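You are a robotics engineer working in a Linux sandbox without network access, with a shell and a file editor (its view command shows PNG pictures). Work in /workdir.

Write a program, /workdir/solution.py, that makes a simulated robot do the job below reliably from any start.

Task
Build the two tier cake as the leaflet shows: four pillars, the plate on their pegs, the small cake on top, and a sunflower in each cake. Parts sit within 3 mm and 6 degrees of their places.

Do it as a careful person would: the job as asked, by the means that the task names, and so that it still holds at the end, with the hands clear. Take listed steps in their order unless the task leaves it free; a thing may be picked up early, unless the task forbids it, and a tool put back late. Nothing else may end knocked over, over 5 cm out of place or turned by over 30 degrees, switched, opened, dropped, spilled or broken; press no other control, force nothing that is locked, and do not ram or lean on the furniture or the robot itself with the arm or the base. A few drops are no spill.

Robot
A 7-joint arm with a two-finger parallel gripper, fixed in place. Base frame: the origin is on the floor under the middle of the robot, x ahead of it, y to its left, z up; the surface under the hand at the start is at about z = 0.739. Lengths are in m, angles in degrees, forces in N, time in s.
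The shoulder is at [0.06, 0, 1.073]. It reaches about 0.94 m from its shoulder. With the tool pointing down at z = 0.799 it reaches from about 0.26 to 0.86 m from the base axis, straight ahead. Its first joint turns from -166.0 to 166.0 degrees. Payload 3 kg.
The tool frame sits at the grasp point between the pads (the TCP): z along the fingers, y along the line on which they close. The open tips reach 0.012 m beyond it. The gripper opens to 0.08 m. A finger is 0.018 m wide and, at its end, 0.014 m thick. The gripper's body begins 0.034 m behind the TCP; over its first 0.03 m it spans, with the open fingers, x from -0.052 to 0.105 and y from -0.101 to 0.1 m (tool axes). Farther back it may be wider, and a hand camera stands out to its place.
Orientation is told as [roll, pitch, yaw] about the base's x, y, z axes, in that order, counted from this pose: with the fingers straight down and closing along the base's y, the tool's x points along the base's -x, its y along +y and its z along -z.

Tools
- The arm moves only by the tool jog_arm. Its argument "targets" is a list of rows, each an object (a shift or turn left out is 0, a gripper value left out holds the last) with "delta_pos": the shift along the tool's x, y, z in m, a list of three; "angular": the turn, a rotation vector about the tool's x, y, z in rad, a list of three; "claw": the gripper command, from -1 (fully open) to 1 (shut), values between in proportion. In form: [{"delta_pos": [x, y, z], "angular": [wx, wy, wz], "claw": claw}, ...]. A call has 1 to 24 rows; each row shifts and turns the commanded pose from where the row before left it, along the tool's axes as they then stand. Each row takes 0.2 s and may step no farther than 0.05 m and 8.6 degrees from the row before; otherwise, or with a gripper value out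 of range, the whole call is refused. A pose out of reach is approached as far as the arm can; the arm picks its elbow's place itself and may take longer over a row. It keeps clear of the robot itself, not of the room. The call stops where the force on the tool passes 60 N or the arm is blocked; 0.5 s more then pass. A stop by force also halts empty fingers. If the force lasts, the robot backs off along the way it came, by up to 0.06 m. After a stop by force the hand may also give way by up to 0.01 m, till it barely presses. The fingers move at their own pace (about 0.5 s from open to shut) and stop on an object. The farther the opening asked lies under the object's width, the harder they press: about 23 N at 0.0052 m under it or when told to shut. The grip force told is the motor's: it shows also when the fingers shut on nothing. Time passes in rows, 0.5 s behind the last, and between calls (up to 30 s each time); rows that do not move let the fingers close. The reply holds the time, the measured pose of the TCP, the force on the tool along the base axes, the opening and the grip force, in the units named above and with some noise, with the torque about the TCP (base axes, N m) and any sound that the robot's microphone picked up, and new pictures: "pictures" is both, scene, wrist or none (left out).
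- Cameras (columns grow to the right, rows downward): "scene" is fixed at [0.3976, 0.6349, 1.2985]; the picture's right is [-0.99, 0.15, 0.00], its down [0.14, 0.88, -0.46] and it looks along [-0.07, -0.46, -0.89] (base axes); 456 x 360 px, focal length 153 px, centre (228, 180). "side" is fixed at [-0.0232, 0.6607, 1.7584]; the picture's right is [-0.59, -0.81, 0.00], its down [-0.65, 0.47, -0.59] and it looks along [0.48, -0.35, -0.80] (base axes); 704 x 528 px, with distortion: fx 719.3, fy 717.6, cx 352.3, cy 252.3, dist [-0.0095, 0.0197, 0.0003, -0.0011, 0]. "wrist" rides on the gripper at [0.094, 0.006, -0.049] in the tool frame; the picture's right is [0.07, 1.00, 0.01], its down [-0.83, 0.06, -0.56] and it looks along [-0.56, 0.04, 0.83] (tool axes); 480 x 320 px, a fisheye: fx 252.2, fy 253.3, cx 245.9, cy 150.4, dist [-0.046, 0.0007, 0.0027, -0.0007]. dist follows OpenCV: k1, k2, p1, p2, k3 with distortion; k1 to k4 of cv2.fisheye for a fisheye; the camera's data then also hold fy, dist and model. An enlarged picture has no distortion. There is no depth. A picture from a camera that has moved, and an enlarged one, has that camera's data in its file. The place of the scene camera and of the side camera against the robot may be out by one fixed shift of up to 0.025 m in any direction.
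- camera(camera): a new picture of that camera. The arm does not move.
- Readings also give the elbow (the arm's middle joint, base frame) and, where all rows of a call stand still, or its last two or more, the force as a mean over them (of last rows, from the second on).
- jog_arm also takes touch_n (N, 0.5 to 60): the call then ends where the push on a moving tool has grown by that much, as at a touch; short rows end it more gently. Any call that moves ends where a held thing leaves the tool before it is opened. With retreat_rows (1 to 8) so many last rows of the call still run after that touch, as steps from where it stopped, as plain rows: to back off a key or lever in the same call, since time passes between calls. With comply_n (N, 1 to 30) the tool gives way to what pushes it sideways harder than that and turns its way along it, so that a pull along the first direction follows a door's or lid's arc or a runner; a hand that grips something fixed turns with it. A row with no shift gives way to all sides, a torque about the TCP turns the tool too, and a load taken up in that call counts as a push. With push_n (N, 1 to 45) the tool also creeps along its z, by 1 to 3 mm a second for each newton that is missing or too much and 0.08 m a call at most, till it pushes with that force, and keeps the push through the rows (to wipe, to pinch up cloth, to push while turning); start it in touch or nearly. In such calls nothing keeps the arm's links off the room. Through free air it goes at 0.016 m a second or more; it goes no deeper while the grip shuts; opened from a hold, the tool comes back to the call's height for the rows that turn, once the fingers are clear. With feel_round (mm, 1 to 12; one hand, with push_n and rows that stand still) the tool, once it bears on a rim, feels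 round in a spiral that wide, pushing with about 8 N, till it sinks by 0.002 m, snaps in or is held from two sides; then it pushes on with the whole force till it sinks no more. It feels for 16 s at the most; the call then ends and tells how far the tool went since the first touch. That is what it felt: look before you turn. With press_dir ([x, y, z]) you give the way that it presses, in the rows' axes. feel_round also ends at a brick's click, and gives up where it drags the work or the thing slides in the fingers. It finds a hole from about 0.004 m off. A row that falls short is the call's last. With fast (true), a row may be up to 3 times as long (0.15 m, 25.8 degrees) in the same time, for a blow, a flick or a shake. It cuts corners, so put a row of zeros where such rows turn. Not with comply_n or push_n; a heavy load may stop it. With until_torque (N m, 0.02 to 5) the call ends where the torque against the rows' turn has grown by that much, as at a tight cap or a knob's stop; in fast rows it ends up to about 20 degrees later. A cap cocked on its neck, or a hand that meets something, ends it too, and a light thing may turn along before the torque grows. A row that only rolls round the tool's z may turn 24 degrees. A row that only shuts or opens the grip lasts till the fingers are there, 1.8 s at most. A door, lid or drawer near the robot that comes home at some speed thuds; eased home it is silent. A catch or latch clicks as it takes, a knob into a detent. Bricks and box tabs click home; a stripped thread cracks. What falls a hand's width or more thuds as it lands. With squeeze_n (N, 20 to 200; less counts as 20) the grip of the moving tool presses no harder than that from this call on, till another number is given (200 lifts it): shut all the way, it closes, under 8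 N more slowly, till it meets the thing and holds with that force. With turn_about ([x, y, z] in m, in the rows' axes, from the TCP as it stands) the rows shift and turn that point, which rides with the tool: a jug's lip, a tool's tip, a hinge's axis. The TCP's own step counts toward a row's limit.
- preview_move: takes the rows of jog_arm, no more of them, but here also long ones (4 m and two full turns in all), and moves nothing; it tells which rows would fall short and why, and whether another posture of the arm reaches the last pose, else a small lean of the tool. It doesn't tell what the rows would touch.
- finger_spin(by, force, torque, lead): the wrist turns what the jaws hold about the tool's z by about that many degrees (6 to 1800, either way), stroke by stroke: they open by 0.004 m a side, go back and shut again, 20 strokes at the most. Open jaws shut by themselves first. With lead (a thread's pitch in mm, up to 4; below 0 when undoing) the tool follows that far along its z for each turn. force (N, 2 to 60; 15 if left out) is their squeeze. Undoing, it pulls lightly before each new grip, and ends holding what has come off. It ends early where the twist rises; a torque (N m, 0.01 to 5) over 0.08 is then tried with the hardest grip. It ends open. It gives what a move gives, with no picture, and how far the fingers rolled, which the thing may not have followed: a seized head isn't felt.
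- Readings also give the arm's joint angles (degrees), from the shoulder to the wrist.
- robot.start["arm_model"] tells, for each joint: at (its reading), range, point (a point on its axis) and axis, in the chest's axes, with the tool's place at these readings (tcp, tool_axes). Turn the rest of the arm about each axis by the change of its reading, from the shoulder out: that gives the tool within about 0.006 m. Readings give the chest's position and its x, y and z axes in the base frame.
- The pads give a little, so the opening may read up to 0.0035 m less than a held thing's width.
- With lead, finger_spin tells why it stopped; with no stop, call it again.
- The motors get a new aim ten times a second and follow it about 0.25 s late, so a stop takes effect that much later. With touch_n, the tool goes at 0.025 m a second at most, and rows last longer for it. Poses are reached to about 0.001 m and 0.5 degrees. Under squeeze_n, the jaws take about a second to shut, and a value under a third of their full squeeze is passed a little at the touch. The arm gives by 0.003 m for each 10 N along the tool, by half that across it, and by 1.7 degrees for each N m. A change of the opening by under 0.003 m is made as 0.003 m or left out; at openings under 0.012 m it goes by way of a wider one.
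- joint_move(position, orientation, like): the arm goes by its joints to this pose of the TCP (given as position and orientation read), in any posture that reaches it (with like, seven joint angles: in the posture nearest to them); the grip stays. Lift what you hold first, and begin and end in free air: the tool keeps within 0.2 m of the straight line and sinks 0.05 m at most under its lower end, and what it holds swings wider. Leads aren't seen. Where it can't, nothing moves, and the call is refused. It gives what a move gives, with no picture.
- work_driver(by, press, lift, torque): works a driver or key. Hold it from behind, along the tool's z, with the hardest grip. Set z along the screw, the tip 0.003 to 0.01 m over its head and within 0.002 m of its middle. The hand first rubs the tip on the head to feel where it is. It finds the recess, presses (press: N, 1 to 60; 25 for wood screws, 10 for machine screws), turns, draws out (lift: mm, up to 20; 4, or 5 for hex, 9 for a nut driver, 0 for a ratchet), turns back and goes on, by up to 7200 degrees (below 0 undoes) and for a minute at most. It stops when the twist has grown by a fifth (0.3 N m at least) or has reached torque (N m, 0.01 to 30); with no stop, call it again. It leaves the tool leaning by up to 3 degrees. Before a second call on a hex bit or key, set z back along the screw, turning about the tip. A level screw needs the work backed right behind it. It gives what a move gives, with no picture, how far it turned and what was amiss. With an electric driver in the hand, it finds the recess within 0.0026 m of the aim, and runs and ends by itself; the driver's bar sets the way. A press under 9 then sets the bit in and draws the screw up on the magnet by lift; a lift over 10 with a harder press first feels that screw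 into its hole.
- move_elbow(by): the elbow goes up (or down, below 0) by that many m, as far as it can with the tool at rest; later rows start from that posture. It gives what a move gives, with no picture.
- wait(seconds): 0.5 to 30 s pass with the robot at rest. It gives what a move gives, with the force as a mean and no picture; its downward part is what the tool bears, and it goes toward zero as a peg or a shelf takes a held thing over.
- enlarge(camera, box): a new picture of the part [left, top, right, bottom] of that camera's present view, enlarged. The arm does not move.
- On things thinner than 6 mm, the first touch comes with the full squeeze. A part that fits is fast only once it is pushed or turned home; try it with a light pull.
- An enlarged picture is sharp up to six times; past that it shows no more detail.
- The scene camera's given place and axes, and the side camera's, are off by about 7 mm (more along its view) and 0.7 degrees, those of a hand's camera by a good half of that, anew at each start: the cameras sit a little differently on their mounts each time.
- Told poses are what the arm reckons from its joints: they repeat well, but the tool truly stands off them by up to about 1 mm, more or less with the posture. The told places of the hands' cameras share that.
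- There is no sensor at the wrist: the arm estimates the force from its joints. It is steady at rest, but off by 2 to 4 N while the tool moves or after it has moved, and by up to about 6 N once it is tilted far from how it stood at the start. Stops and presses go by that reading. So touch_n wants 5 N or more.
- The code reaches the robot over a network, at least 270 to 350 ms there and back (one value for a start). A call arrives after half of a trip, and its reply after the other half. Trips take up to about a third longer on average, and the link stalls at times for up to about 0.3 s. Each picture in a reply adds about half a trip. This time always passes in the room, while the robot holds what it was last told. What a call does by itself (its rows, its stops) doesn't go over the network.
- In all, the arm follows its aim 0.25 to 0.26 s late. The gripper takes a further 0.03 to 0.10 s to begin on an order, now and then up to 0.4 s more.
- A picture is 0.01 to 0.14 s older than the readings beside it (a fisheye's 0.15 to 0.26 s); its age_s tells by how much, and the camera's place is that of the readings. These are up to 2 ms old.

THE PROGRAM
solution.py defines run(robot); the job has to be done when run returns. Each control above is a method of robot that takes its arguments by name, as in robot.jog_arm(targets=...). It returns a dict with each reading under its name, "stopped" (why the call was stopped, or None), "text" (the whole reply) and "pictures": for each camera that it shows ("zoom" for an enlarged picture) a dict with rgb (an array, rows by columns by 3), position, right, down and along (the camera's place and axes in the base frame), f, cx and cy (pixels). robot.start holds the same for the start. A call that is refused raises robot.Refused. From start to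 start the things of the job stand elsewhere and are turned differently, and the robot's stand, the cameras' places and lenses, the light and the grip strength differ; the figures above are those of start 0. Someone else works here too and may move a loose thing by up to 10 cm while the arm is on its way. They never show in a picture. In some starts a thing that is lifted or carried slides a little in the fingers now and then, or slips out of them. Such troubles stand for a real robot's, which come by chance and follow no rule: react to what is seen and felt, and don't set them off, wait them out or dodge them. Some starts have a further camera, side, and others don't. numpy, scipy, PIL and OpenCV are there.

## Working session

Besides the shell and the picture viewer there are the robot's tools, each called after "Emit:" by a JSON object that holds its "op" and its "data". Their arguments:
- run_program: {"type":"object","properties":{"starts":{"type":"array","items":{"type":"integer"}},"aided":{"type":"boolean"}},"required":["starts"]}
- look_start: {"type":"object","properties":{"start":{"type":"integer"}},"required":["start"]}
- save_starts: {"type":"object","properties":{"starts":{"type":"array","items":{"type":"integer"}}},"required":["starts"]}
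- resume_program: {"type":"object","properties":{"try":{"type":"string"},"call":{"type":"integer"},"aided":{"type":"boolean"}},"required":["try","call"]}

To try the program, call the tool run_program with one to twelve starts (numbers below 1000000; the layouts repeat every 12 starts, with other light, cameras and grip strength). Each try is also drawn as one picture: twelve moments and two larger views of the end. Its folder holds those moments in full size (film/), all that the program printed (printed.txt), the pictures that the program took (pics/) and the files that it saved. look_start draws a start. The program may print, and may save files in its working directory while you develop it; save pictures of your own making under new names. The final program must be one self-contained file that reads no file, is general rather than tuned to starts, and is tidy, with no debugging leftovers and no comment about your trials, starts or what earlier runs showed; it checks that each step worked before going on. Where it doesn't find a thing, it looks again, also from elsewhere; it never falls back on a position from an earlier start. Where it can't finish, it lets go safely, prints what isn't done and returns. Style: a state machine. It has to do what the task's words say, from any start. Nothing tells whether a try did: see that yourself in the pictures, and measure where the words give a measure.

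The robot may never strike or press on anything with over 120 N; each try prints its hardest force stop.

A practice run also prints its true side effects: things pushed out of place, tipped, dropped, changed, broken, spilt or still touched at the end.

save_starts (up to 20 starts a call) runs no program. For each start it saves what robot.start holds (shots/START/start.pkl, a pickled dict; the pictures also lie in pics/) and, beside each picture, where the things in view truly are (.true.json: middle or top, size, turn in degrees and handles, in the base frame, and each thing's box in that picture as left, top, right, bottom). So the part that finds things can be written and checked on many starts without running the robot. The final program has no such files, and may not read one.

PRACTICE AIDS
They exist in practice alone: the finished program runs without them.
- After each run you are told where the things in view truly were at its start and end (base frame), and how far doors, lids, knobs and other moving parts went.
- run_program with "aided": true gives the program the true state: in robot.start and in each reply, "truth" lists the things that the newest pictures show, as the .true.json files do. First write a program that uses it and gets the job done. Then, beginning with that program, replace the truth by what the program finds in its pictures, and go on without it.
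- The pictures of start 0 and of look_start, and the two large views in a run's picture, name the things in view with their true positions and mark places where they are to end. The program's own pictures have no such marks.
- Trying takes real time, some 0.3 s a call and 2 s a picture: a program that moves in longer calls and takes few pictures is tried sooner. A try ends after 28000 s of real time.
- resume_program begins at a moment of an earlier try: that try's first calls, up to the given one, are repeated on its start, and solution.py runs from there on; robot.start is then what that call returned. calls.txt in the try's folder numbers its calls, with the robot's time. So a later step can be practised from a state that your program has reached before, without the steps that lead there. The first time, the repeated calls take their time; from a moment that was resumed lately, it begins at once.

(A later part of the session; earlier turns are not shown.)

```bash
cd /workdir && cat src/04*.py src/05*.py
```

```text
# -------------------------------------------------------------------------------- rough finding

def ramp(value, low, high):
    return np.clip((value - low) / (high - low), 0, 1)


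def colour_maps(view):
    """How much each pixel looks like each stuff; the hand's own fingers tell what white is."""
    fingers = view.rgb[3:-3, 3:-3][view.free[3:-3, 3:-3] == 0]
    balanced = view.rgb * 180 / np.percentile(fingers, 75, axis=0)
    r, g, b = np.moveaxis(cv2.GaussianBlur(balanced.astype(np.float32), (0, 0), 0.6), 2, 0)
    warm = (r - b) / (r + b + 20)
    cloth = ndimage.minimum_filter(ndimage.uniform_filter(warm, 5), 41)
    light = r / np.median(r[warm < np.percentile(warm[b > 90], 30)])
    pale = ramp(warm - cloth, 0.035, 0.07) * ramp(warm, 0.14, 0.09) * ramp(light, 0.85, 1.1)
    return {
        "sponge": ramp(warm, 0.3, 0.42) * ramp(g / (r + 5), 0.4, 0.5),
        "velvet": ramp((r - g) / (r + g + 20), 0.2, 0.3) * ramp((r + b - 2 * g) / (r + 20), 0.1, 0.25),
        "petal": ramp((g - b) / (g + 20), 0.42, 0.55) * ramp(g, 50, 80) * ramp(r - g, -10, 5),
        "stick": ndimage.grey_opening(pale, 3),
        "thing": ramp(warm, 0.0, 0.04) * ramp(light, 0.75, 0.95),
        "print": ndimage.grey_closing(ramp(ndimage.black_tophat(np.log(g + 20), 11), 0.1, 0.25), 15),
        "white": TINTS["white"](*np.log(np.array([r, g, b]) + 40)),
    }


class Chart:
    """Top views of the table, made from a sweep of plain pictures, and the things that they show."""
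    CELL = 3 * MM
    CORNER = np.array([-0.36, -0.93])
    SIZE = (460, 620)

    def __init__(self, views, table, scale):
        self.views, self.table, self.scale = views, table, scale
        self.maps = [colour_maps(view) for view in views]
        self.xy = self.CORNER + np.moveaxis(np.indices(self.SIZE), 0, 2) * self.CELL
        self.fixtures = np.full(self.SIZE, table)   # how high the blocks and the leaflet stand

    def cells(self, points):
        cells = np.rint((points[:, :2] - self.CORNER) / self.CELL).astype(np.int32)
        return cells.clip(0, np.array(self.SIZE, np.int32) - 1)

    def within(self, point, radius):
        return norm(self.xy - point[:2]) < radius

    def layers(self, stuff, height):
        """For each view, what it shows at that height over the table, and where it sees at all."""
        points = np.dstack([self.xy, np.full(self.SIZE, self.table + height)])
        for view, maps in zip(self.views, self.maps):
            pixels = view.pixels(points).astype(np.float32)
            seen = cv2.remap(view.free, pixels, None, cv2.INTER_NEAREST)
            yield (cv2.remap(maps[stuff], pixels, None, cv2.INTER_LINEAR),
                   seen * ramp(norm(points - view.pose.p), 0.95, 0.6))

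    @staticmethod
    def merged(layers):
        values, weights = (np.array(column) for column in zip(*layers))
        return ((values * weights).sum(0) / (weights.sum(0) + 0.3)).astype(np.float32)

    def level(self, stuff, height):
        return self.merged(self.layers(stuff, height))

    def ring_mean(self, image, inner, outer):
        half = int(outer * self.scale / self.CELL)
        radii = norm(np.indices((2 * half + 1,) * 2).T - half) * self.CELL / self.scale
        ring = (radii >= inner) & (radii <= outer)
        return cv2.filter2D(image, -1, ring / ring.sum())

    def peaks(self, scores, least, apart, most):
        """The best places in {height: score}, the best first."""
        heights, stack = list(scores), np.array(list(scores.values()))
        best, found = stack.max(0) * self.within(SHOULDER, 0.98), []
        while best.max() > least and len(found) < most:
            row, column = np.unravel_index(best.argmax(), self.SIZE)
            found.append(np.r_[self.xy[row, column], self.table + heights[stack[:, row, column].argmax()]])
            best[self.within(found[-1], apart)] = 0
        return found

    def blobs(self, stuff, heights, ring, around):
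        levels = {height: self.level(stuff, height) for height in heights}
        return {height: self.ring_mean(level, *ring) - self.ring_mean(level, *around)
                for height, level in levels.items()}

    def large_cakes(self):
        return self.peaks(self.blobs("sponge", [0.03], (0, 0.125), (0.15, 0.17)), 0.25, 0.2, 1)

    def small_cakes(self):
        return self.peaks(self.blobs("velvet", [0.03, 0.06], (0, 0.056), (0.062, 0.075)), 0.06, 0.1, 2)

    def plates(self):
        layers = []
        for white, seen in self.layers("white", 0.005):
            steps = []
            for way in circle(24)[:, :2] * self.scale / self.CELL:
                inside, rim, outside = (np.roll(white, np.rint(-way * radius).astype(int), (0, 1))
                                        for radius in (0.045, 0.072, 0.085))
                steps.append(ramp(np.minimum(inside, rim) - outside, 0.0, 0.12))
            layers.append((np.mean(steps, axis=0), ndimage.minimum_filter(seen, 40)))
        return self.peaks({0.005: self.merged(layers)}, 0.6, 0.1, 2)

    def flowers(self):
        found = []
        for _ in range(3):
            scores = self.blobs("petal", [0.028, 0.042, 0.075], (0.018, 0.04), (0.046, 0.06))
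            scores[0.042] *= 1.15
            for middle in self.peaks(scores, 0.08, 0.1, 1):
                self.set_aside(middle + 0.052 * self.scale * circle(24))
                found.append(middle)
        return found

    def flowers_on(self, cake):
        scores = self.blobs("petal", [0.06, 0.095, 0.13], (0.02, 0.04), (0, 0.014))
        return self.peaks({z: score * self.within(cake, 0.16) for z, score in scores.items()}, 0.25, 0.06, 3)

    def pillars(self):
        """The standing ones, then the lying ones."""
        levels = [self.level("stick", height * self.scale) for height in (0.04, 0.07, 0.1)]
        score = np.cbrt(np.prod([self.ring_mean(level, 0, 0.007) for level in levels], axis=0))
        standing = self.peaks({0.068: score - self.ring_mean(score, 0.016, 0.024)}, 0.25, 0.038, 5)
        for middle in standing:
            self.set_aside(np.vstack([middle + 0.016 * circle(12) + z * UP for z in (-0.035, 0.035)]))
        return standing + self.peaks(self.blobs("stick", [0.01], (0, 0.03), (0.045, 0.06)), 0.12, 0.05, 4)

    def leaflet(self):
        """The middle of the leaflet's front edge: a straight border with print behind it."""
        printed = self.level("print", 0.0)
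        covered = np.maximum(printed, self.level("thing", 0.0))
        offsets = np.moveaxis(np.indices((171, 171)) - 85, 0, 2) * self.CELL
        options = []
        for heading in np.arange(-120, 120, 5) * DEG:
            depth, side = np.moveaxis(offsets @ yaw(heading)[:2, :2], 2, 0)
            sheet = (abs(depth - 0.08) < 0.07) * (abs(side) < 0.2)
            border = np.sign(depth) * (abs(depth) < 0.03) * (abs(side) < 0.2)
            score = (cv2.filter2D(printed, -1, sheet / sheet.sum())
                     * cv2.filter2D(covered, -1, border / abs(border).sum()))
            options.append((score.max(), heading, *self.xy.reshape(-1, 2)[score.argmax()]))
        _, heading, x, y = max(options)
        return Pose((x, y, self.table), yaw(heading))

    def set_aside(self, hull):
        """Takes a thing that has been found out of all views."""
        for view in self.views:
            view.screen(hull)

    def raised(self, heights, hull):
        """The heights, with a convex body stood among them in five terraces."""
        for z in np.linspace(hull[:, 2].min(), hull[:, 2].max(), 6)[:-1]:
            mask = np.zeros(self.SIZE, np.uint8)
            cv2.fillConvexPoly(mask, cv2.convexHull(self.cells(hull[hull[:, 2] >= z])[:, ::-1]), 1)
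            heights = np.maximum(heights, mask * (z + np.ptp(hull[:, 2]) / 5))
        return heights

    def loose_parts(self, cake):
        """Rough middles of the flowers, pillars, plate and small cake; also charts the fixtures."""
        plates, small_cakes, on_cake = self.plates(), self.small_cakes(), self.flowers_on(cake)
        self.set_aside(cake + LARGE_CAKE_BODY.hull() * self.scale * (1.05, 1.05, 1))
        for middle in plates[:1] + small_cakes[:1]:
            self.set_aside(np.r_[middle[:2], max(middle[2] - 0.03, self.table)] + 0.088 * self.scale * circle(24))
        leaflet = self.leaflet().outward(LEAFLET)
        self.set_aside(leaflet)
        flowers = self.flowers() + on_cake
        blocks = ndimage.grey_opening(self.level("thing", 0.035) > 0.45, 5)
        self.fixtures = self.raised(self.table + 0.045 * blocks, leaflet)
        return flowers, self.pillars(), plates, small_cakes
# ---------------------------------------------------------------------------------- arm and eye

def stance(pose):
    """A tool pose as bearing, reach, height, lean (two values) and twist of the wrist."""
    attitude = yaw(-bearing(pose.p)) @ pose.R @ FINGERS_DOWN
    lean = swing(UP, attitude[:, 2])
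    twist = Pose(R=rotation(-lean) @ attitude).heading
    return np.r_[bearing(pose.p), reach(pose.p), pose.p[2], lean[:2], wrap(twist - 45 * DEG) + 45 * DEG]


def from_stance(angle, radius, z, lean_x=0.0, lean_y=0.0, twist=0.0):
    return Pose(polar(angle, radius, z),
                yaw(angle) @ rotation([lean_x, lean_y, 0]) @ yaw(twist) @ FINGERS_DOWN)


def stretch(pose):
    """How far the wrist is from the shoulder; the arm is straight at 0.719 m."""
    shoulder = pose.inward(SHOULDER)
    return np.hypot(shoulder[2] + 0.207, norm(shoulder[:2]) - 0.088)


def route(start, goal, height, stride):
    """Poses, one a row, that lead up to a height, round the robot and down to the goal."""
    first, last = stance(start), stance(goal)
    raised = [np.r_[end[:2], max(height, end[2]), end[3:]] for end in (first, last)]
    for corner, end in zip(raised, (start, goal)):
        corner[1] -= max(0, stretch(from_stance(*corner)) - max(0.7, stretch(end)))
    stances = [first]
    for a, b in zip([first, *raised], [*raised, last]):
        change = b - a
        length = np.hypot(change[0] * max(a[1], b[1]), norm(change[1:3]))
        lean = max(norm(a[3:5]), norm(b[3:5]))
        turn = abs(change[0] + change[5]) + norm(change[3:5]) + abs(change[0]) * lean
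        count = int(np.ceil(max(length, 0.31 * turn) / stride - 1e-6))
        stances += list(np.linspace(a, b, count + 1)[1:])
    eased = ndimage.uniform_filter1d(np.array(stances + [last] * 2), 3, axis=0, mode="nearest")
    return [from_stance(*one) for one in eased]


def line(start, goal, step):
    turn = rotation_vector(start.R.T @ goal.R)
    count = int(max(norm(goal.p - start.p) / step, norm(turn) / (5 * DEG))) + 1
    return [Pose(start.p + share * (goal.p - start.p), start.R @ rotation(share * turn))
            for share in np.arange(1, count + 1) / count]


class Arm:
    ROW_TIME = 0.2
    PAD_GIVE = 0.13 * MM   # for each newton
    JAW_STEP = 3.2 * MM    # the jaws make no smaller move

    def __init__(self, robot):
        self.robot = robot
        self.note(robot.start)

    def note(self, reply):
        turned = Rotation.from_euler("xyz", reply["orientation"], degrees=True).as_matrix()
        self.pose = Pose(reply["position"], turned @ FINGERS_DOWN)
        self.force = np.array(reply["wrist_force"], float)
        self.gap, self.squeeze = reply["finger_gap"], reply["gripper_force"]
        self.joints = reply["joint angles"]
        return reply.get("stopped")

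    def rows(self, path):
        steps = [a.inverse() @ b for a, b in zip([self.pose] + path, path)]
        return [{"delta_pos": step.p.tolist(), "angular": rotation_vector(step.R).tolist()}
                for step in steps]

    def can_follow(self, path):
        thinned = path[::-(len(path) // 24 + 1)][::-1]
        try:
            return "fall short" not in self.robot.preview_move(targets=self.rows(thinned))["text"]
        except self.robot.Refused:
            return False

    def follow(self, path, **options):
        """Moves through the poses; returns why it was stopped, if it was."""
        for _ in range(6):
            rows = self.rows(path)
            stops = (self.note(self.robot.jog_arm(targets=rows[first:first + 24], **options))
                     for first in range(0, len(rows), 24))
            stopped = next(filter(None, stops), None)
            if not (stopped and "left the tool" in stopped and self.holds()):
                break
            nearest = np.argmin([norm(pose.outward(0.1 * X) - self.pose.outward(0.1 * X)) for pose in path])
            path = line(self.pose, path[nearest], 0.01) + path[nearest + 1:]
        return stopped

    def slide(self, goal, speed, **options):
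        return self.follow(line(self.pose, goal, speed * self.ROW_TIME), **options)

    def settle(self, goal, point=np.zeros(3), within=0.3 * MM):
        """Nudges the sticking joints until a point that rides with the tool stands over its goal."""
        for attempt in range(10):
            lack = goal.outward(point) - self.pose.outward(point)
            if norm(lack * (1, 1, 0.3)) < within * (1 + attempt / 8):
                break
            aim = self.pose.shifted(lack)
            self.follow([aim.shifted(1.5 * MM * UP), aim, aim, aim])

    def raise_elbow(self):
        """Brings back an elbow that has wandered off to one side; the tool stays where it is."""
        if abs(self.joints[2]) > 20:
            angles = Rotation.from_matrix(self.pose.R @ FINGERS_DOWN).as_euler("xyz", degrees=True)
            like = [min(bearing(self.pose.p) / DEG, 95), self.joints[1], 0, *self.joints[3:]]
            with suppress(self.robot.Refused):
                self.note(self.robot.joint_move(position=self.pose.p.tolist(), orientation=angles.tolist(),
                                                like=[float(angle) for angle in like]))

    def rest(self):
        self.note(self.robot.wait(seconds=0.5))

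    def set_gap(self, gap):
        """Sends the jaws to that gap, at their gentle pace, and waits until they stand."""
        rows = [{"claw": float(np.clip(1 - gap / 0.04, -1, 1))}] + [{"delta_pos": [0, 0, 0]}] * 2
        for _ in range(3):
            self.note(self.robot.jog_arm(targets=rows, squeeze_n=20))
            if self.gap > gap - self.JAW_STEP:
                break
        for _ in range(4):
            before = self.gap
            self.rest()
            if abs(self.gap - before) < 0.3 * MM:
                break

    def close_on(self, gap, force):
        """Closes to that gap, and a step or two further if the thing is too soft to bear that force."""
        for _ in range(3):
            self.set_gap(gap)
            if self.squeeze > 0.8 * force:
                break
            gap -= max(self.JAW_STEP, 0.95 * MM * (force - self.squeeze))

    def holds(self):
        """Whether something still presses on the pads; a light grip may read as none for a moment."""
        for _ in range(2):
            if self.squeeze < 0.9:
                self.rest()
        return self.squeeze >= 0.9


class Eye:
    """The wrist camera."""

    def __init__(self, robot, arm):
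        self.robot, self.arm = robot, arm
        view = View(robot.camera(camera="wrist")["pictures"]["wrist"], Pose(), Pose())
        self.lens = view.lens
        self.bracket = arm.pose.inverse() @ view.told   # where the camera is said to sit on the tool
        self.mount = Pose()                             # how it truly sits against that

    def pixels(self, tool, points):
        return self.lens.pixels((tool @ self.bracket @ self.mount).inward(points))

    def look(self, points=None, margin=0.0):
        """A picture, enlarged to the given points and a margin (m) round them where they allow it."""
        self.arm.rest()
        box = None
        if points is not None:
            around = points[:, None] + margin * np.vstack([np.eye(3), -np.eye(3)])
            pixels = self.pixels(self.arm.pose, around.reshape(-1, 3)).clip(0, self.lens.size)
            side = max(int(np.ptp(pixels, axis=0).max()), 80)
            if side < self.lens.size[1]:
                corner = np.clip((pixels.min(0) + pixels.max(0) - side) // 2, 0, self.lens.size - side)
                box = [int(value) for value in (*corner, *(corner + side))]
        if box:
            picture = self.robot.enlarge(camera="wrist", box=box)["pictures"]["zoom"]
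        else:
            picture = self.robot.camera(camera="wrist")["pictures"]["wrist"]
        view = View(picture, self.mount, self.bracket)
        for hull in finger_hulls(self.arm.gap):
            view.screen(view.tool.outward(hull))
        return view
```

```bash
cd /workdir && cat src/06*.py
```

```text
# ------------------------------------------------------------------------------ parts and grips

@dataclass(frozen=True, eq=False)
class Kind:
    """A kind of part, how to see it and how to hold it; sizes are nominal."""
    name: str
    shape: tuple
    round_shape: tuple    # for searching: it looks the same however it is turned about its axis
    height: float
    middle: float         # the height of what the chart shows of it
    tilts: tuple          # by about how many degrees it may lie tilted when it has fallen
    width: float          # where it is held
    slack: float          # how much wider the jaws open
    pinch: float          # how far under the width they are sent at first
    force: float          # with how much it is to be held
    tips: float           # how high the finger tips stand on the part
    press: float          # how far past its seat it is lowered; a squeezed ring won't pass its post
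    aside: float = 0.0    # how far from its axis the grip is
    roll: float = 0.0     # by how much the outer finger of such a grip is rolled downward
    leans: tuple = (0,)   # by how many degrees the hand may lean against its axis
    marks: tuple = ()     # what tells its turn: tint, count, and the rings that they lie on
    turns: int = 24       # in how many ways round it may be seated
    play: tuple = (0.01, 1.5, 1.5, 2, 3, 2)   # how far it shifts in the hand; x is the line of sight

    @property
    def soft(self):
        return self.force < 10

    def hull(self, pose, scale):
        return pose.outward(np.vstack([solid.hull() for solid in self.shape]) * scale)

    def close_shape(self, pose, scale, view):
        """Its shape with the details that tell its tilt in the hand."""
        if self is SMALL_CAKE:
            return self.shape + (measured_icing(pose, scale, view),)
        return self.shape + ((STEM,) if self is FLOWER else ())


FLOWER = Kind("sunflower", FLOWER_SHAPE, ROUND_FLOWER, height=51.3 * MM, middle=42 * MM, tilts=(23, 47, 68),
              width=34.2 * MM, slack=12 * MM, pinch=5.3 * MM, force=3.1, tips=42.5 * MM, press=-0.5 * MM,
              leans=(0, 12, 22, 30, 37, 44, 52, 60, 68), marks=("yellow", 11, ((42, 41.5), (43, 41.5))))
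PILLAR = Kind("pillar", PILLAR_SHAPE, WHOLE_PILLAR, height=97.6 * MM, middle=62 * MM, tilts=(65, 90, 115),
              width=20 * MM, slack=14 * MM, pinch=5 * MM, force=12, tips=77 * MM, press=1.5 * MM,
              leans=(0, 20, 40, 55, 70, 90))
PLATE = Kind("plate", PLATE_SHAPE, PLATE_RIM, height=37.5 * MM, middle=5 * MM, tilts=(15, 30),
             width=20.5 * MM, slack=16 * MM, pinch=6 * MM, force=12, tips=17 * MM, press=1.5 * MM,
             leans=(0, 12, 22), marks=("dark", 4, ((62, 6), (64, 6))), turns=4,
             play=(1, 1.5, 1.5, 2, 3, 2))
SMALL_CAKE = Kind("small cake", SMALL_CAKE_SHAPE, SMALL_CAKE_SHAPE, height=56 * MM, middle=30 * MM,
                  tilts=(15, 30), width=51 * MM, slack=8.4 * MM, pinch=2.5 * MM, force=7.0, tips=18 * MM,
                  press=-31.5 * MM, aside=36.8 * MM, roll=15 * DEG, play=(2, 1.5, 3, 4, 5, 3),
                  marks=("white", 12, ((30, 55), (38, 53), (46, 48))), turns=12)


@dataclass(frozen=True, eq=False)
class Step:
    """A step of the leaflet."""
    name: str
    kind: Kind
    seat: np.ndarray   # where the part's foot belongs, from the top of the large cake's tube
    depth: float       # how far it slides into or onto what takes it


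LOWER_STEPS = (
    Step("sunflower in the large cake", FLOWER, -32.5 * MM * UP, 33 * MM),
    *(Step(f"{name} pillar", PILLAR, PEG_CIRCLE[k] - 32.4 * MM * UP, 33 * MM)
      for name, k in (("far", 0), ("left", 1), ("right", 3), ("near", 2))))
PLATE_STEP = Step("plate on the pillars", PLATE, 59 * MM * UP, 6.5 * MM)
CAKE_STEP = Step("small cake on the plate", SMALL_CAKE, 65 * MM * UP, 31.5 * MM)
STEPS = (*LOWER_STEPS, PLATE_STEP, CAKE_STEP, Step("sunflower in the small cake", FLOWER, 89 * MM * UP, 8 * MM))

HAND = np.vstack([lattice((-52, -101, -100), (38, 101, -34), 15),
                  lattice((38, -25, -85), (115, 35, -34), 15),
                  lattice((-50, -50, -290), (50, 50, -100), 30)]) * MM


def grips(kind, part, scale, table):
    """The tool poses that hold a part, each with how far the hand leans against its axis."""
    fingers = np.vstack(finger_hulls(kind.width))
    if part.tilt > 70 * DEG:
        uphill = part.R.T @ UP
        headings = np.arctan2(uphill[1], uphill[0]) + np.array([0, np.pi])
    else:
        headings = np.arange(0, 360, 15) * DEG
    for lean, side in product(np.unique(np.outer(kind.leans, (-1, 1))) * DEG, (1, -1) if kind.aside else (0,)):
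        attitude = rotation(lean * Y - side * kind.roll * X) @ FINGERS_DOWN
        if kind is PILLAR:
            grasp = (kind.tips * scale + 12 * MM) * UP
        else:
            corner = np.array([9 * np.sign(-lean), 0, 12]) * MM
            along = corner * (min(1, abs(lean) / (40 * DEG)), 0, 1)
            grasp = (-(attitude @ along)[0], side * kind.aside * scale, kind.tips * scale - (attitude @ corner)[2])
        for heading in headings:
            tool = part @ Pose(R=yaw(heading)) @ Pose(grasp, attitude)
            lowest = tool.outward(fingers)[:, 2].min()
            yield tool.shifted(max(0, table + 1 * MM - lowest) * UP), abs(lean)


def fit_part(kind, scale, guess, views, spread, within, frame=None):
    """Fits a part that stands free; a grip may have left a soft one a little oval."""
    fits = [fit(kind.shape, scale, [guess], views, spread, within, frame)]
    if kind.soft and fits[0].quality < 0.75:
        for share, angle in product((0.03, 0.06, 0.09), range(0, 180, 30)):
            for view in views:
                view.squash, view.jaws = share, guess @ Pose(R=yaw(angle * DEG))
            fits.append(fit(kind.shape, scale, [guess], views, spread, within, frame))
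        for view in views:
            view.squash = 0.0
    return max(fits, key=lambda one: one.quality + 0.08 * (one is fits[0]))


def fit_held(kind, shape, scale, held, view, gap):
    """Fits a part that is squeezed to that gap; it may have swivelled between the pads."""
    pads = view.tool @ Pose(8 * MM * UP)
    sight = pads @ Pose(R=rotation(swing(X, unit(pads.inward(view.pose.p)))))
    squashes = 1 - gap / (kind.width * scale) + np.linspace(-0.03, 0.045, 6) if kind.soft else [0.0]
    fits = []
    for swivels in ([0], np.arange(-24, 25, 6)):
        guesses = [nudged(view.tool @ held, pads, np.r_[0, 0, 0, swivel * Y]) for swivel in swivels]
        for view.squash in squashes:
            fits.append(fit(shape, scale, guesses, [view], kind.play, 7, sight))
        found = min(fits, key=lambda one: one.error)
        if found.quality > 0.7 or not kind.soft:
            break
    return found


def strain(tool):
    """How awkward a tool pose is for the arm."""
    _, _, _, lean_x, lean_y, twist = stance(tool)
    if stretch(tool) > 0.7185 or abs(twist - 45 * DEG) > 150 * DEG:
        return np.inf
    return (6 * ramp(stretch(tool), 0.69, 0.7185) ** 2 + 0.2 * abs(twist) + lean_x ** 2 + 0.5 * lean_y ** 2
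            + ramp(abs(twist - 45 * DEG), 135 * DEG, 150 * DEG))


class Terrain:
    """How high things stand over each cell of a chart."""
    MARGINS = (0.0, 0.009, 0.018, 0.03)

    def __init__(self, chart, hulls):
        self.chart = chart
        heights = reduce(chart.raised, hulls, chart.fixtures)
        self.grown = [ndimage.maximum_filter(heights, 1 + 2 * round(margin / chart.CELL))
                      for margin in self.MARGINS]

    def room(self, points):
        """About how far the points keep from everything, up to the widest margin."""
        cells = tuple(self.chart.cells(points).T)
        over = [points[:, 2] - heights[cells] for heights in self.grown]
        return min(self.MARGINS[-1], *(np.maximum(gap, margin).min()
                                       for gap, margin in zip(over, (-np.inf, *self.MARGINS))))

    def crowding(self, tool, gap):
        hand = self.room(tool.outward(HAND))
        fingers = self.room(tool.outward(np.vstack(finger_hulls(gap))))
        return 10 * (1 - hand / self.MARGINS[-1]) ** 2 + 3 * ramp(fingers, 0, -0.03)
```

```bash
cd /workdir && cat src/07*.py
```

```text
# -------------------------------------------------------------------------------- state machine

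class Job:
    """Each state is a method that returns the next state; a Trouble leads to RECOVER."""
    TRIES = 8          # troubles allowed for one step
    GOOD = 0.5         # the least quality of a fit that is believed
    HOVER = 0.075      # how far over its seat a part is brought
    CLEAR = 0.31       # at this height over the table the hand passes over everything

    def __init__(self, robot):
        self.robot = robot
        self.arm = Arm(robot)
        self.eye = Eye(robot, self.arm)
        self.table, self.scale = 0.739, 1.0
        self.cake = None      # the top of the large cake's tube, with x toward a socket
        self.chart = None
        self.spots = {}       # kind -> rough poses of the loose parts
        self.built = {}       # step -> the part's pose on the large cake
        self.part = None      # the pose of the part to be picked
        self.held = None      # the pose of the held part in the tool frame
        self.shape = ()       # the held part's outlines
        self.turn = 0.0       # how far round its seat the held part goes down
        self.lost = None      # where the part was when it left the hand
        self.troubles = 0

    def run(self):
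        state = self.survey
        while state:
            try:
                state = state()
            except (Trouble, self.robot.Refused) as trouble:
                print(f"{state.__name__}: {trouble}")
                self.troubles += 1
                state = self.recover if self.troubles <= self.TRIES and self.step else self.finish

    @property
    def step(self):
        return next((step for step in STEPS if step not in self.built), None)

    @property
    def kind(self):
        return self.step.kind

    # ----- states

    def survey(self):
        """SURVEY: looks round until the large cake shows."""
        views, start = [], bearing(np.array(self.robot.start["position"]))
        for turn in (0, 28, 56, -28, 84, -56, 112, -84):
            self.travel(from_stance(min(start + turn * DEG, 108 * DEG), 0.38, self.table + 0.38))
            views.append(self.eye.look())
            self.chart = Chart(views, self.table, self.scale)
            for spot in self.chart.large_cakes() if len(views) > 2 else ():
                if self.find_large_cake(spot):
                    return self.calibrate
        raise Trouble("the large cake is not in sight")

    def calibrate(self):
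        """CALIBRATE: views the sockets from many sides, for the cake's pose and the camera's own."""
        views = []
        for twist, roll, pitch, aside, height in (
                (0, 0, 0, 0.12, 0.17), (-75, 0, 0, 0, 0.11), (0, 24, 0, 0, 0.12), (0, 0, 0, -0.11, 0.15),
                (0, 0, 24, 0, 0.13), (0, -24, 0, 0, 0.12), (90, 0, 0, 0, 0.1), (170, 0, 0, 0, 0.11),
                (80, 0, 0, 0.1, 0.2)):
            attitude = yaw(bearing(self.cake.p) + twist * DEG) @ rotation(np.array([roll, pitch, 0]) * DEG)
            self.travel(Pose(self.cake.p + attitude @ (0.02, aside, height), attitude @ FINGERS_DOWN))
            views.append(self.eye.look(self.cake.outward(0.08 * circle(12)), 0.005))
            found, self.scale, self.eye.mount = calibrate(views, self.cake, self.scale, self.eye.mount)
            self.cake = found.pose
            if agreement([trace for trace in found.traces if trace.view is views[-1]]) < self.GOOD:
                raise Trouble("the views of the large cake do not agree")
        outward = bearing(self.cake.p)
        self.cake = Pose(self.cake.p, yaw(outward + wrap(self.cake.heading - outward, np.pi / 2)))
        self.table = self.cake.p[2] - LARGE_CAKE_HEIGHT * self.scale
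        return self.sweep

    def sweep(self):
        """SWEEP: charts the table along two arcs; along other ones after each trouble."""
        turns = bearing(self.cake.p) + np.linspace(-1, 1, 6) * (55 + 3 * self.troubles) * DEG
        turns = (turns - max(0, turns.max() - 108 * DEG))[::self.sides(self.cake.p)[1]]
        inner = (0.38, 0.35, 0.32, 0.42)[self.troubles % 4]
        views = []
        for radius, turn in (*product([inner], turns), *product([inner + 0.2], turns[::-1])):
            self.travel(from_stance(turn, radius, self.table + 0.38))
            views.append(self.eye.look())
        self.chart = Chart(views, self.table, self.scale)
        if self.troubles and not any(map(self.find_large_cake, self.chart.large_cakes() + [self.cake.p])):
            print("the top of the large cake does not show as it should")
        for kind, points in zip((FLOWER, PILLAR, PLATE, SMALL_CAKE), self.chart.loose_parts(self.cake.p)):
            wanted = sum(step.kind is kind for step in STEPS if step not in self.built)
            self.spots[kind] = [Pose(point - kind.middle * self.scale * UP)
                                for point in sorted(points[:wanted], key=reach) + points[wanted:]]
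        if self.lost:
            self.spots[self.kind].append(self.lost)
            self.spots[self.kind].sort(key=lambda spot: norm((spot.p - self.lost.p)[:2]))
        return self.find

    def find(self):
        """FIND: looks at the likely spots, one by one, until the next part shows at one."""
        while self.spots[self.kind]:
            self.part = self.inspect(self.spots[self.kind].pop(0))
            if self.part and not any(self.sits(step, self.part, 10 * MM) for step in self.built):
                on_post = self.step is CAKE_STEP and norm(self.part.p - self.seat().p) < 9 * MM
                return self.verify if on_post else self.pick
        raise Trouble(f"no {self.kind.name} is in sight")

    def pick(self):
        """PICK: looks once more from just above the part, grips it and lifts it clear."""
        kind, arm = self.kind, self.arm
        grip = self.choose_grip()
        arm.set_gap(self.opening)
        self.travel(self.before(grip))
        view = self.eye.look(kind.hull(self.part, self.scale), 0.008)
        found = fit_part(kind, self.scale, self.part, [view], [1.5, 1.5, 0.03, 0.3, 0.3, 1], 6,
                         self.middle(self.part))
        if found.quality < 0.8 * self.GOOD or norm(found.pose.p - self.part.p) > 5 * MM:
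            raise Trouble(f"the {kind.name} is no longer where it was")
        grip, self.part = found.pose @ self.part.inverse() @ grip, found.pose
        self.expect(arm.slide(grip, 0.015, touch_n=9))
        arm.settle(grip, within=0.7 * MM)
        arm.close_on(kind.width * self.scale - kind.pinch, kind.force)
        if not arm.holds():
            raise Trouble(f"the fingers did not meet the {kind.name}")
        self.held, self.shape = arm.pose.inverse() @ self.part, kind.close_shape(self.part, self.scale, view)
        self.expect(arm.slide(arm.pose.shifted(0.05 * UP), 0.03))
        return self.carry

    def carry(self):
        """CARRY: brings the part over its seat, and sees that the cake is still there."""
        self.check_grip()
        self.turn = self.choose_turn()
        self.check_cake(self.seated(self.HOVER))
        self.travel(self.seated(self.HOVER))
        self.check_grip()
        return self.insert

    def insert(self):
        """INSERT: lowers the part slowly into its seat; where it meets a rim, tries close beside."""
        arm, depth, short = self.arm, self.step.depth * self.scale, -self.kind.press * self.scale
        self.expect(arm.slide(self.seated(depth + 12 * MM), 0.04))
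        self.check_grip()
        for beside in (np.zeros(3), *(1.8 * MM * circle(6))):
            mouth = self.seated(depth + 2 * MM).shifted(beside)
            arm.slide(mouth, 0.01, touch_n=9)
            arm.settle(mouth, self.held.p)
            arm.slide(self.seated(short).shifted(beside), 0.005, touch_n=7)
            self.check_grip()
            left = (arm.pose @ self.held).p[2] - self.seat().p[2] - max(short, 0)
            if left < 0.55 * depth:
                return self.release
        raise Trouble(f"the {self.kind.name} does not go home")

    def release(self):
        """RELEASE: opens and draws the hand back."""
        self.let_go()
        return self.verify

    def verify(self):
        """VERIFY: measures the part in its seat, and where the cake now stands."""
        step, views = self.step, self.top_views()
        # The soft ring shows less exactly than it sits once it lies flat round its post.
        freedom, within = (0.3, 4.5 * MM) if step is CAKE_STEP else (4, 2.8 * MM)
        found = fit_part(step.kind, self.scale, self.seat(), views, [2, 2, freedom, freedom, freedom, 3], 8)
        self.cake = self.locate_cake([self.cake], views, 8) or self.cake
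        if found.quality < self.GOOD or not self.sits(step, found.pose, within):
            raise Trouble(f"the {step.kind.name} does not sit in its place")
        self.built[step] = Pose(step.seat * self.scale, yaw(found.pose.heading - self.cake.heading))
        self.troubles, self.lost = 0, None
        print(f"done: {step.name}")
        return self.find if self.step else self.finish

    def recover(self):
        """RECOVER: backs off; tries once more with a part that is still held, or takes stock anew."""
        if self.held and self.arm.holds():
            self.arm.slide(self.arm.pose.shifted(0.04 * UP), 0.02)
            return self.carry if self.troubles % 2 else self.put_back
        self.let_go()
        if self.spots:
            return self.sweep
        self.cake, self.scale, self.eye.mount = None, 1.0, Pose()
        return self.survey

    def put_back(self):
        """PUT BACK: sets the held part down where it was picked."""
        grip = self.part @ self.held.inverse()
        self.travel(grip.shifted(0.06 * UP))
        self.arm.slide(grip, 0.008, touch_n=7)
        self.let_go()
        return self.sweep

    def finish(self):
        """FINISH: takes the empty hand away, and tells what is left undone."""
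        with suppress(Trouble, self.robot.Refused):
            if self.held and self.arm.holds():
                self.put_back()
        with suppress(Trouble, self.robot.Refused):
            if self.step:
                self.let_go()
            self.travel(from_stance(bearing(self.arm.pose.p), 0.36, self.table + 0.42))
        undone = [step.name for step in STEPS if step not in self.built]
        print("not done: " + ", ".join(undone) if undone else "the cake is built")

    # ----- seeing

    def middle(self, part):
        return Pose(part.outward(self.kind.middle * self.scale * UP))

    def landmarks(self):
        """The outlines that show on top of what is built so far, the middle one first."""
        shapes = {step: placed(step.kind.shape, Pose(step.seat, pose.R)) for step, pose in self.built.items()}
        if PLATE_STEP in shapes:
            return shapes[PLATE_STEP][:1] if CAKE_STEP in shapes else shapes[PLATE_STEP]
        return sum((shapes.get(step) or placed(SOCKET if step.kind is PILLAR else TUBE, Pose(step.seat * (1, 1, 0)))
                    for step in LOWER_STEPS), ())

    def locate_cake(self, guesses, views, within, rise=0.03):
        """The pose of the large cake by its landmarks, or None; rise is how unsure its height is."""
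        for view in views if CAKE_STEP in self.built else ():
            view.screen(SMALL_CAKE.hull(guesses[0] @ self.built[CAKE_STEP], self.scale))
        found = fit(self.landmarks(), self.scale, guesses, views, [20, 20, rise, 0.03, 0.03, 5], within)
        return Pose(found.pose.p, yaw(found.pose.heading)) if found.quality > self.GOOD else None

    def find_large_cake(self, spot):
        """Looks down on the large cake at a rough spot; tells whether its pose was found."""
        top = np.r_[spot[:2], self.table + LARGE_CAKE_HEIGHT * self.scale]
        self.travel(from_stance(bearing(top), reach(top) + 0.04, self.table + self.CLEAR))
        view = self.eye.look(top + 0.12 * circle(12))
        top = fit(self.landmarks()[:1], self.scale, [Pose(top)], [view], [50, 50] + [0.03] * 4, 45).pose.p
        heading, shares = (self.cake.heading, [0]) if self.cake else (0, [-0.08, -0.04, 0, 0.04, 0.08])
        guesses = [Pose(top + share * (top - view.pose.p), yaw(heading + angle * DEG))
                   for share in shares for angle in range(-45, 45, 3)]
        found = self.locate_cake(guesses, [view], 3, 0.03 if self.cake else 20)
        self.cake = found or self.cake
        return found is not None

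    def top_views(self):
        """Two views of all that stands on the large cake, from either side."""
        top = np.r_[self.cake.p[:2], self.seat().p[2] + self.kind.height * self.scale]
        points = np.vstack([self.kind.hull(self.seat(), self.scale), self.cake.outward(0.08 * circle(12))])
        views = []
        for side in self.sides(top):
            self.travel(from_stance(bearing(top) + side * 0.06 / reach(top), reach(top), top[2] + 0.12))
            views.append(self.eye.look(points, 0.008))
        return views

    def sides(self, point):
        """Left and right of a point, the nearer side first."""
        return (-1, 1) if bearing(self.arm.pose.p) < bearing(point) else (1, -1)

    def inspect(self, spot):
        """The pose of the loose part near a rough one, or None."""
        kind, views, middle = self.kind, [], self.middle(spot)
        upright = middle.shifted(-kind.middle * self.scale * UP)
        around = norm(kind.hull(upright, self.scale) - middle.p).max()
        for side in self.sides(middle.p):
            radius = np.clip(reach(middle.p) - 0.08, 0.36, 0.7)
            angle = min(bearing(middle.p), 110 * DEG - 0.12 / radius) + side * 0.12 / radius
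            self.travel(from_stance(angle, radius, max(self.table + self.CLEAR, middle.p[2] + 0.18)))
            views.append(self.eye.look(middle.p[None], around + 0.025))
        tilted = [nudged(upright, middle, np.r_[0, 0, 0, tilt * way])
                  for tilt in kind.tilts for way in circle(min(36, 4 + tilt // 2))]
        fits = []
        for guesses in ([upright], tilted):
            pose = fit(kind.round_shape, self.scale, guesses, views, [20, 20, 20, 8, 8, 5], 24, middle).pose
            if kind.marks:
                pose = turned_to_marks(pose, self.scale, views, *kind.marks)
            fits.append(fit_part(kind, self.scale, pose, views, [5, 5, 5, 5, 5, 2], 1, middle))
            if fits[-1].quality > 0.8:
                break
        found = max(fits, key=lambda one: one.quality)
        return found.pose if found.quality > self.GOOD else None

    def check_grip(self):
        """Sees that the part is still held, and measures how it sits in the fingers."""
        kind, arm = self.kind, self.arm
        view = self.eye.look(kind.hull(arm.pose @ self.held, self.scale), 0.006)
        found = fit_held(kind, self.shape, self.scale, self.held, view, arm.gap + arm.PAD_GIVE * arm.squeeze)
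        if found.quality < 0.8 * self.GOOD or not arm.holds():
            raise Trouble(f"the {kind.name} is not in the hand as it was")
        self.held = view.tool.inverse() @ found.pose

    def check_cake(self, near):
        """Looks past the held part at the cake, from a tool pose as near the given one as will do."""
        points = self.cake.outward(np.vstack([solid.hull() for solid in self.landmarks()]) * self.scale)
        held = self.kind.hull(self.held, self.scale)
        free = np.zeros(self.eye.lens.size[::-1], np.uint8)
        free[5:230, 20:-20] = 1
        cv2.fillConvexPoly(free, cv2.convexHull(self.eye.pixels(Pose(), held).astype(np.int32)), 0)

        def merit(shift):
            tool = near.shifted(shift)
            if not 0.33 < reach(tool.p) < reach(near.p) + 0.05 or strain(tool) > strain(near) + 0.5:
                return -np.inf
            pixels = self.eye.pixels(tool, points).astype(int).clip(0, self.eye.lens.size - 1)
            return min(free[pixels[:, 1], pixels[:, 0]].mean(), 0.55) - norm(shift)

        self.travel(near.shifted(max(lattice((-0.2, -0.2, 0), (0.2, 0.2, 0.15), 0.051), key=merit)))
        view = self.eye.look(points, 0.005)
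        view.screen(view.tool.outward(held))
        found = self.locate_cake([self.cake], [view], 8)
        if found is None:
            raise Trouble("the large cake is no longer where it was")
        if norm(found.p - self.cake.p) > 2 * MM:   # less is within the error of one slanted view
            self.cake = found

    # ----- planning and moving

    @property
    def opening(self):
        return self.kind.width * self.scale + self.kind.slack

    def seat(self, turn=None):
        return self.cake @ Pose(self.step.seat * self.scale, yaw(self.turn if turn is None else turn))

    def sits(self, step, pose, within):
        return norm(self.cake.inward(pose.p) - step.seat * self.scale) < within and pose.tilt < 5.5 * DEG

    def seated(self, above=0.0):
        """The tool pose that holds the part so far above its seat."""
        return (self.seat() @ self.held.inverse()).shifted(above * UP)

    @staticmethod
    def before(tool):
        """Where the hand stands before it reaches in, and after it has let go."""
        return tool @ Pose(0.07 * unit((UP - tool.axis) @ tool.R * (1, 0, 1)))

    def terrain(self):
        hulls = [kind.hull(spot, self.scale) for kind, spots in self.spots.items() for spot in spots
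                 if norm((spot.p - self.cake.p)[:2]) > 0.16]
        if self.cake:
            hulls += [self.cake.outward(LARGE_CAKE_BODY.hull() * self.scale)]
            hulls += [step.kind.hull(self.cake @ pose, self.scale) for step, pose in self.built.items()]
        return Terrain(self.chart, hulls)

    def turns(self, held, terrain):
        """The ways round in which a part held so can be seated, as (cost, turn), the best first."""
        options = []
        for turn in np.linspace(0, 2 * np.pi, self.kind.turns, endpoint=False):
            tool = self.seat(turn) @ held.inverse()
            options.append((strain(tool) + terrain.crowding(tool, self.opening), turn))
        return sorted(options)

    def choose_grip(self):
        terrain = self.terrain()
        options = [(strain(tool) + terrain.crowding(tool, self.opening) + 3 * lean ** 2 + lean, tool)
                   for tool, lean in grips(self.kind, self.part, self.scale, self.table)]
        options = [(cost + 0.5 * self.turns(tool.inverse() @ self.part, terrain)[0][0], tool)
                   for cost, tool in sorted(options, key=lambda option: option[0])[:16]]
        for cost, tool in sorted(options, key=lambda option: option[0]):
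            if cost < np.inf and self.arm.can_follow(self.path(self.before(tool)) + [tool]):
                return tool
        raise Trouble(f"the {self.kind.name} is out of reach")

    def choose_turn(self):
        for cost, turn in self.turns(self.held, self.terrain()):
            tool = self.seat(turn) @ self.held.inverse()
            if cost < np.inf and self.arm.can_follow(self.path(tool.shifted(self.HOVER * UP)) + [tool]):
                return turn
        raise Trouble(f"the {self.kind.name} cannot be seated as it is held")

    def path(self, goal):
        """The lowest route to the goal on which the hand and its load keep clear."""
        start, stride = self.arm.pose, 0.022 if self.held else 0.045
        if self.chart is None:
            return route(start, goal, goal.p[2], stride)
        points = [HAND, *finger_hulls(self.arm.gap)]
        points = np.vstack(points + ([self.kind.hull(self.held, self.scale)] if self.held else []))
        terrain = self.terrain()
        ends = [(end.p, terrain.room(end.outward(points)) - 2 * MM) for end in (start, goal)]

        def clear(pose):
            wanted = min(0.025, *(room + 0.5 * max(0, norm((pose.p - p)[:2]) - 0.02) for p, room in ends))
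            return terrain.room(pose.outward(points)) > wanted

        for height in (0, *np.arange(max(start.p[2], goal.p[2]), self.table + 0.42, 0.025)):
            path = route(start, goal, height, stride)
            if all(clear(pose) for a, b in zip(path, path[1:]) for pose in line(a, b, 0.02)):
                break
        return path

    def travel(self, goal):
        off = self.arm.pose.inverse() @ goal
        if norm(off.p) > 4 * MM or norm(rotation_vector(off.R)) > 1.5 * DEG:
            self.expect(self.arm.follow(self.path(goal)))
            self.arm.raise_elbow()

    def let_go(self):
        """Opens the fingers and draws them back."""
        if self.held:
            self.lost, self.held = self.arm.pose @ self.held, None
        self.arm.set_gap(max(self.opening, self.arm.gap))
        if self.arm.pose.p[2] < self.table + self.CLEAR:
            self.expect(self.arm.slide(self.before(self.arm.pose), 0.04))

    @staticmethod
    def expect(stopped):
        if stopped:
            raise Trouble(f"the arm was stopped: {stopped}")


def run(robot):
    Job(robot).run()
```

```bash
cd /workdir && cat mk mr && cat dev/hooks.py 2>/dev/null; ls dev tools; cat tools/res.py; cat tools/lg; cat tools/ed.py
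```

```text
#!/bin/bash
cd /workdir; cat src/*.py dev/hooks.py "$@" > solution.py; python -c "import solution"
#!/bin/bash
# mr run call [extra.py]: solution.py that resumes at a state of an earlier run
cd /workdir; python - $1 $2 <<'P'
import pickle,sys,zlib
b=zlib.compress(pickle.dumps(pickle.load(open(f'runs/{sys.argv[1]}/snap.pkl','rb'))[int(sys.argv[2])]))
open('/tmp/res.py','w').write(f'\n_START=lambda rec:_resume(rec,{b!r})\n')
P
shift 2; ./mk /tmp/res.py "$@"


# ======================= DEV HOOKS =======================
import pickle as _pk, time as _time, traceback as _tb
np.set_printoptions(precision=2,suppress=True,linewidth=250)
_LOG=[]; _CLK=[0.]; _TRUTH={}
def _say(*a): _LOG.append('%6.1f '%_CLK[0]+' '.join(str(x) for x in a))
_print=print
def print(*a): _say('PRINT',*a)
class _Rec:
    def __init__(s,r): s.r=r; s.start=r.start; s.Refused=r.Refused; s.tape=[('start',None,s.strip(r.start))]; s.truth(r.start)
    def strip(s,r): return dict(r,pictures={k:{a:b for a,b in p.items() if a!='rgb'} for k,p in r.get('pictures',{}).items()})
    def truth(s,r):
        for t in r.get('truth') or []:
            L=_TRUTH.setdefault(t['name'],[]); c=np.array(t['centre'])
            if not any(norm(c-x)<.0016 for x in L):
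                L.append(c)
                if _CLK[0]>0: _say('    true',t['name'],t['centre'],'yaw',t['yaw'],'tilt',t['tilt'],t['foot_top_z'])
    def __getattr__(s,n):
        def call(**k):
            r=getattr(s.r,n)(**k); s.tape.append((n,k,s.strip(r))); _CLK[0]=r.get('clock',_CLK[0])
            if 'position' in r:
                extra=[l for l in r['text'].split('\n') if l.split(':')[0] not in('clock','position','orientation','wrist_force','moment','finger_gap','gripper_force','joint angles','elbow','chest position','chest axes','mean force','stops so far',"joints allow a turn about the tool's z of")]
                _say(' #%d'%(len(s.tape)-1),n[:4],len(k.get('targets',[])),{a:b for a,b in k.items() if a not in('targets','position','orientation','like')} or '',r['position'],r['orientation'],'F',r['wrist_force'],'gap',r['finger_gap'],r['gripper_force'],(r['stopped'] or '')[:60],[e for e in extra if not e.startswith('stopped')] or '','j%d,%d'%(r['joint angles'][0],r['joint angles'][2]))
            elif n=='preview_move' and 'short' in r['text']: _say('  preview',r['text'][:200])
            s.truth(r); return r
        return call
def _report(F):
    d={}
    for t in F.traces: d.setdefault(t.solid.profile[0][0],[]).append(t)
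    return f"q {F.quality:.2f} p {F.pose.p*1e3} tilt {swing(UP,F.pose.axis)[:2]/DEG} hd {F.pose.heading/DEG:.1f} "+' '.join(f"{k}:{agreement(v):.2f}/{sum(len(t.sure) for t in v)}" for k,v in d.items())
_fit=fit; _NF=[0]; _ONFIT=[]; _GF=[]
def fit(shape,scale,guesses,views,*a,**k):
    import sys
    F=_fit(shape,scale,guesses,views,*a,**k); _NF[0]+=1; who=sys._getframe(1).f_code.co_name.replace('fit_held','check_grip')
    if who=='fit_part': who=sys._getframe(3).f_code.co_name
    if not views[0].squash: _say('  fit%d'%_NF[0],who,_report(F),'moved',(F.pose.p-guesses[0].p)*1e3)
    if who=='check_grip': _GF.append((F.error,_NF[0],views[0].squash,F.quality))
    for f in _ONFIT: f(_NF[0],who,F,(shape,scale,guesses,views)+a,k)
    return F
_fp=fit_part
def fit_part(*a):
    n=_NF[0]; F=_fp(*a)
    if _NF[0]>n+1: _say('  dented',_report(F))
    return F
def _wrap(name):
    f=getattr(Job,name)
    def g(s,*a,**k):
        if name!='check_grip':
            _say('STATE',name,s.step and s.step.name,'call',len(s.robot.tape)-1)
            if name in('find','carry','insert','release','pick','verify','recover'):
                d={k:v for k,v in s.__dict__.items() if k not in('robot','arm','eye','chart','spots','built','survey','shape')}; d['_ang']=s.shape and getattr(s.shape[-1],'angles',())
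                _SNAP[len(s.robot.tape)-1]=(name,_flat(d),_flat({k.name:v for k,v in s.spots.items()}),_flat({STEPS.index(k):v for k,v in s.built.items()}),_flat(s.eye.mount),_flat(s.eye.bracket),s.chart and s.chart.fixtures)
        r=f(s,*a,**k)
        if name=='calibrate': _say('  CAL',s.cake.p*1e3,s.cake.heading/DEG,'S %.4f'%s.scale,'table %.4f'%s.table,s.eye.mount.p*1e3,rotation_vector(s.eye.mount.R)/DEG)
        if name=='sweep':
            for kk,sp in s.spots.items(): _say('  SPOTS',kk.name,[(p.p*1e3).round().astype(int).tolist() for p in sp])
        if name=='check_grip' and s.held: _say('  held',s.held.p*1e3,'axis',s.held.axis[:2]/DEG,'tcp in part',s.held.inverse().p*1e3/s.scale,'err %.2f fit%d sq %.3f q %.2f'%min(_GF),'%d/%d'%(_GF.index(min(_GF)),len(_GF))); _GF.clear()
        return r
    g.__name__=name; setattr(Job,name,g)
_SNAP={}
def _flat(x): return ('P',x.p,x.R) if isinstance(x,Pose) else {k:_flat(v) for k,v in x.items()} if isinstance(x,dict) else [_flat(v) for v in x] if isinstance(x,list) else x
def _full(x): return Pose(x[1],x[2]) if isinstance(x,tuple) and len(x)==3 and isinstance(x[0],str) else {k:_full(v) for k,v in x.items()} if isinstance(x,dict) else [_full(v) for v in x] if isinstance(x,list) else x
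for _n,_f in list(vars(Job).items()):
    if _n=='check_grip' or (callable(_f) and (_f.__doc__ or '').split(':')[0].isupper()): _wrap(_n)
def _resume(rec,blob):
    name,d,spots,built,mount,bracket,fix=_pk.loads(__import__('zlib').decompress(blob))
    rec.start=rec.wait(seconds=.5)
    j=Job(rec); j.__dict__.update(_full(d)); j.spots={k:_full(spots[k.name]) for k in(FLOWER,PILLAR,PLATE,SMALL_CAKE)}
    j.built={STEPS[k]:_full(v) for k,v in built.items()}; j.eye.mount=_full(mount); j.eye.bracket=_full(bracket)
    j.chart=Chart([],j.table,j.scale); j.chart.fixtures=fix; j.survey=getattr(j,name)
    j.shape=j.kind.shape+(replace(ICING,angles=j._ang),) if getattr(j,'_ang',0) else j.kind.shape
    return j
_START=Job
def run(robot):
    rec=_Rec(robot)
    try: _START(rec).run()
    except StopIteration: pass
    except Exception: _say('CRASH',_tb.format_exc())
    finally:
        if not hasattr(type(robot),'offline_tape'):
            open('log.txt','w').write('\n'.join(_LOG)+'\n'); _pk.dump(rec.tape,open('tape.pkl','wb')); _pk.dump(_SNAP,open('snap.pkl','wb'))
dev:
base.py
cache.py
col.py
d1.py
d10.py
d11.py
d12.py
d2.py
d3.py
d4.py
d5.py
d6.py
d7.py
d8.py
d9.py
e1.py
e10.py
e11.py
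e12.py
e13.py
e14.py
e15.py
e16.py
e17.py
e18.py
e19.py
e2.py
e20.py
e21.py
e3.py
e4.py
e5.py
e6.py
e7.py
e8.py
e9.py
fc.py
fit0.py
hooks.py
lib.py
prof.py
prof2.py
replay.py
smoke.py
sw.py
sweeps.pkl
t1.py
t2.py
t3.py
t4.py
t5.py

tools:
chart.py
closes.py
ed.py
lg
mont.py
res.py
show.py
slides.py
summ.py
import glob,sys,re
for D in sorted(glob.glob('/workdir/runs/'+sys.argv[1]+'_*'),key=lambda d:int(d.split('start')[1])):
    L=open(D+'/log.txt').read().split('\n')
    print(D.split('/')[-1],'|'.join(' '.join(l.split()).replace('PRINT ','')[:110] for l in L if ('PRINT' in l and 'PRINT done' not in l) or 'CRASH' in l))
#!/bin/bash
# lg run [from-pattern] [to-pattern]
sed -n "/${2:-CAL}/,\${p;/${3:-ZZZ}/q}" /workdir/runs/$1/log.txt | sed -E "s/ wait 0 .* gap/ w/; s/stopped in row ([0-9]+): the held thing left.*/LEFT r\1/; s/stopped in row ([0-9]+): the force on the tool changed.*/TOUCH r\1/; s/\{'touch_n': ([0-9]+)\}/t\1/; s/ +j-?[0-9]+,-?[0-9]+$//; s/\['stops so.*N'\]//; s/, / /g; s/  +/ /g; s/ jog_//" | awk '/ w /{printf " |%s %s",$4,$5; next}{printf "\n%s",substr($0,1,170)}END{print ""}'
def sub(f,a,b):
    f='/workdir/'+f; s=open(f).read(); assert s.count(a)==1,(f,s.count(a),a[:60]); open(f,'w').write(s.replace(a,b))
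def between(f,a,z,b):
    f='/workdir/'+f; s=open(f).read(); assert s.count(a)==1,(f,s.count(a),a[:60]); i=s.index(a); j=s.index(z,i+len(a)) if z else len(s); open(f,'w').write(s[:i]+b+s[j:])
BASE,SHAPES,SIGHT,FIND,ARM,PLAN,JOB=['src/'+n+'.py' for n in '01_base 02_shapes 03_sight 04_find 05_arm 06_plan 07_job'.split()]
```

```bash
cd /workdir && cat dev/smoke.py && ./mk && time python dev/smoke.py 032_start62 | tail -30
```

```text
import sys; sys.path.insert(0,'/workdir/dev')
from replay import *
for D in sys.argv[1:]:
    m=replay('/workdir/runs/'+D,code=current())
    print(D,'\n'.join(l[:900] for l in m._LOG if 'PRINT' in l or 'CRASH' in l))
032_start62  212.1 PRINT done: sunflower in the large cake
 283.5 PRINT done: far pillar
 367.2 PRINT done: left pillar
 443.0 PRINT done: right pillar
 526.1 PRINT done: near pillar
 607.0 PRINT done: plate on the pillars
 694.2 PRINT done: small cake on the plate
 767.9 PRINT done: sunflower in the small cake
 770.6 PRINT the cake is built
real	0m28.849s
user	0m28.413s
sys	0m0.690s
```

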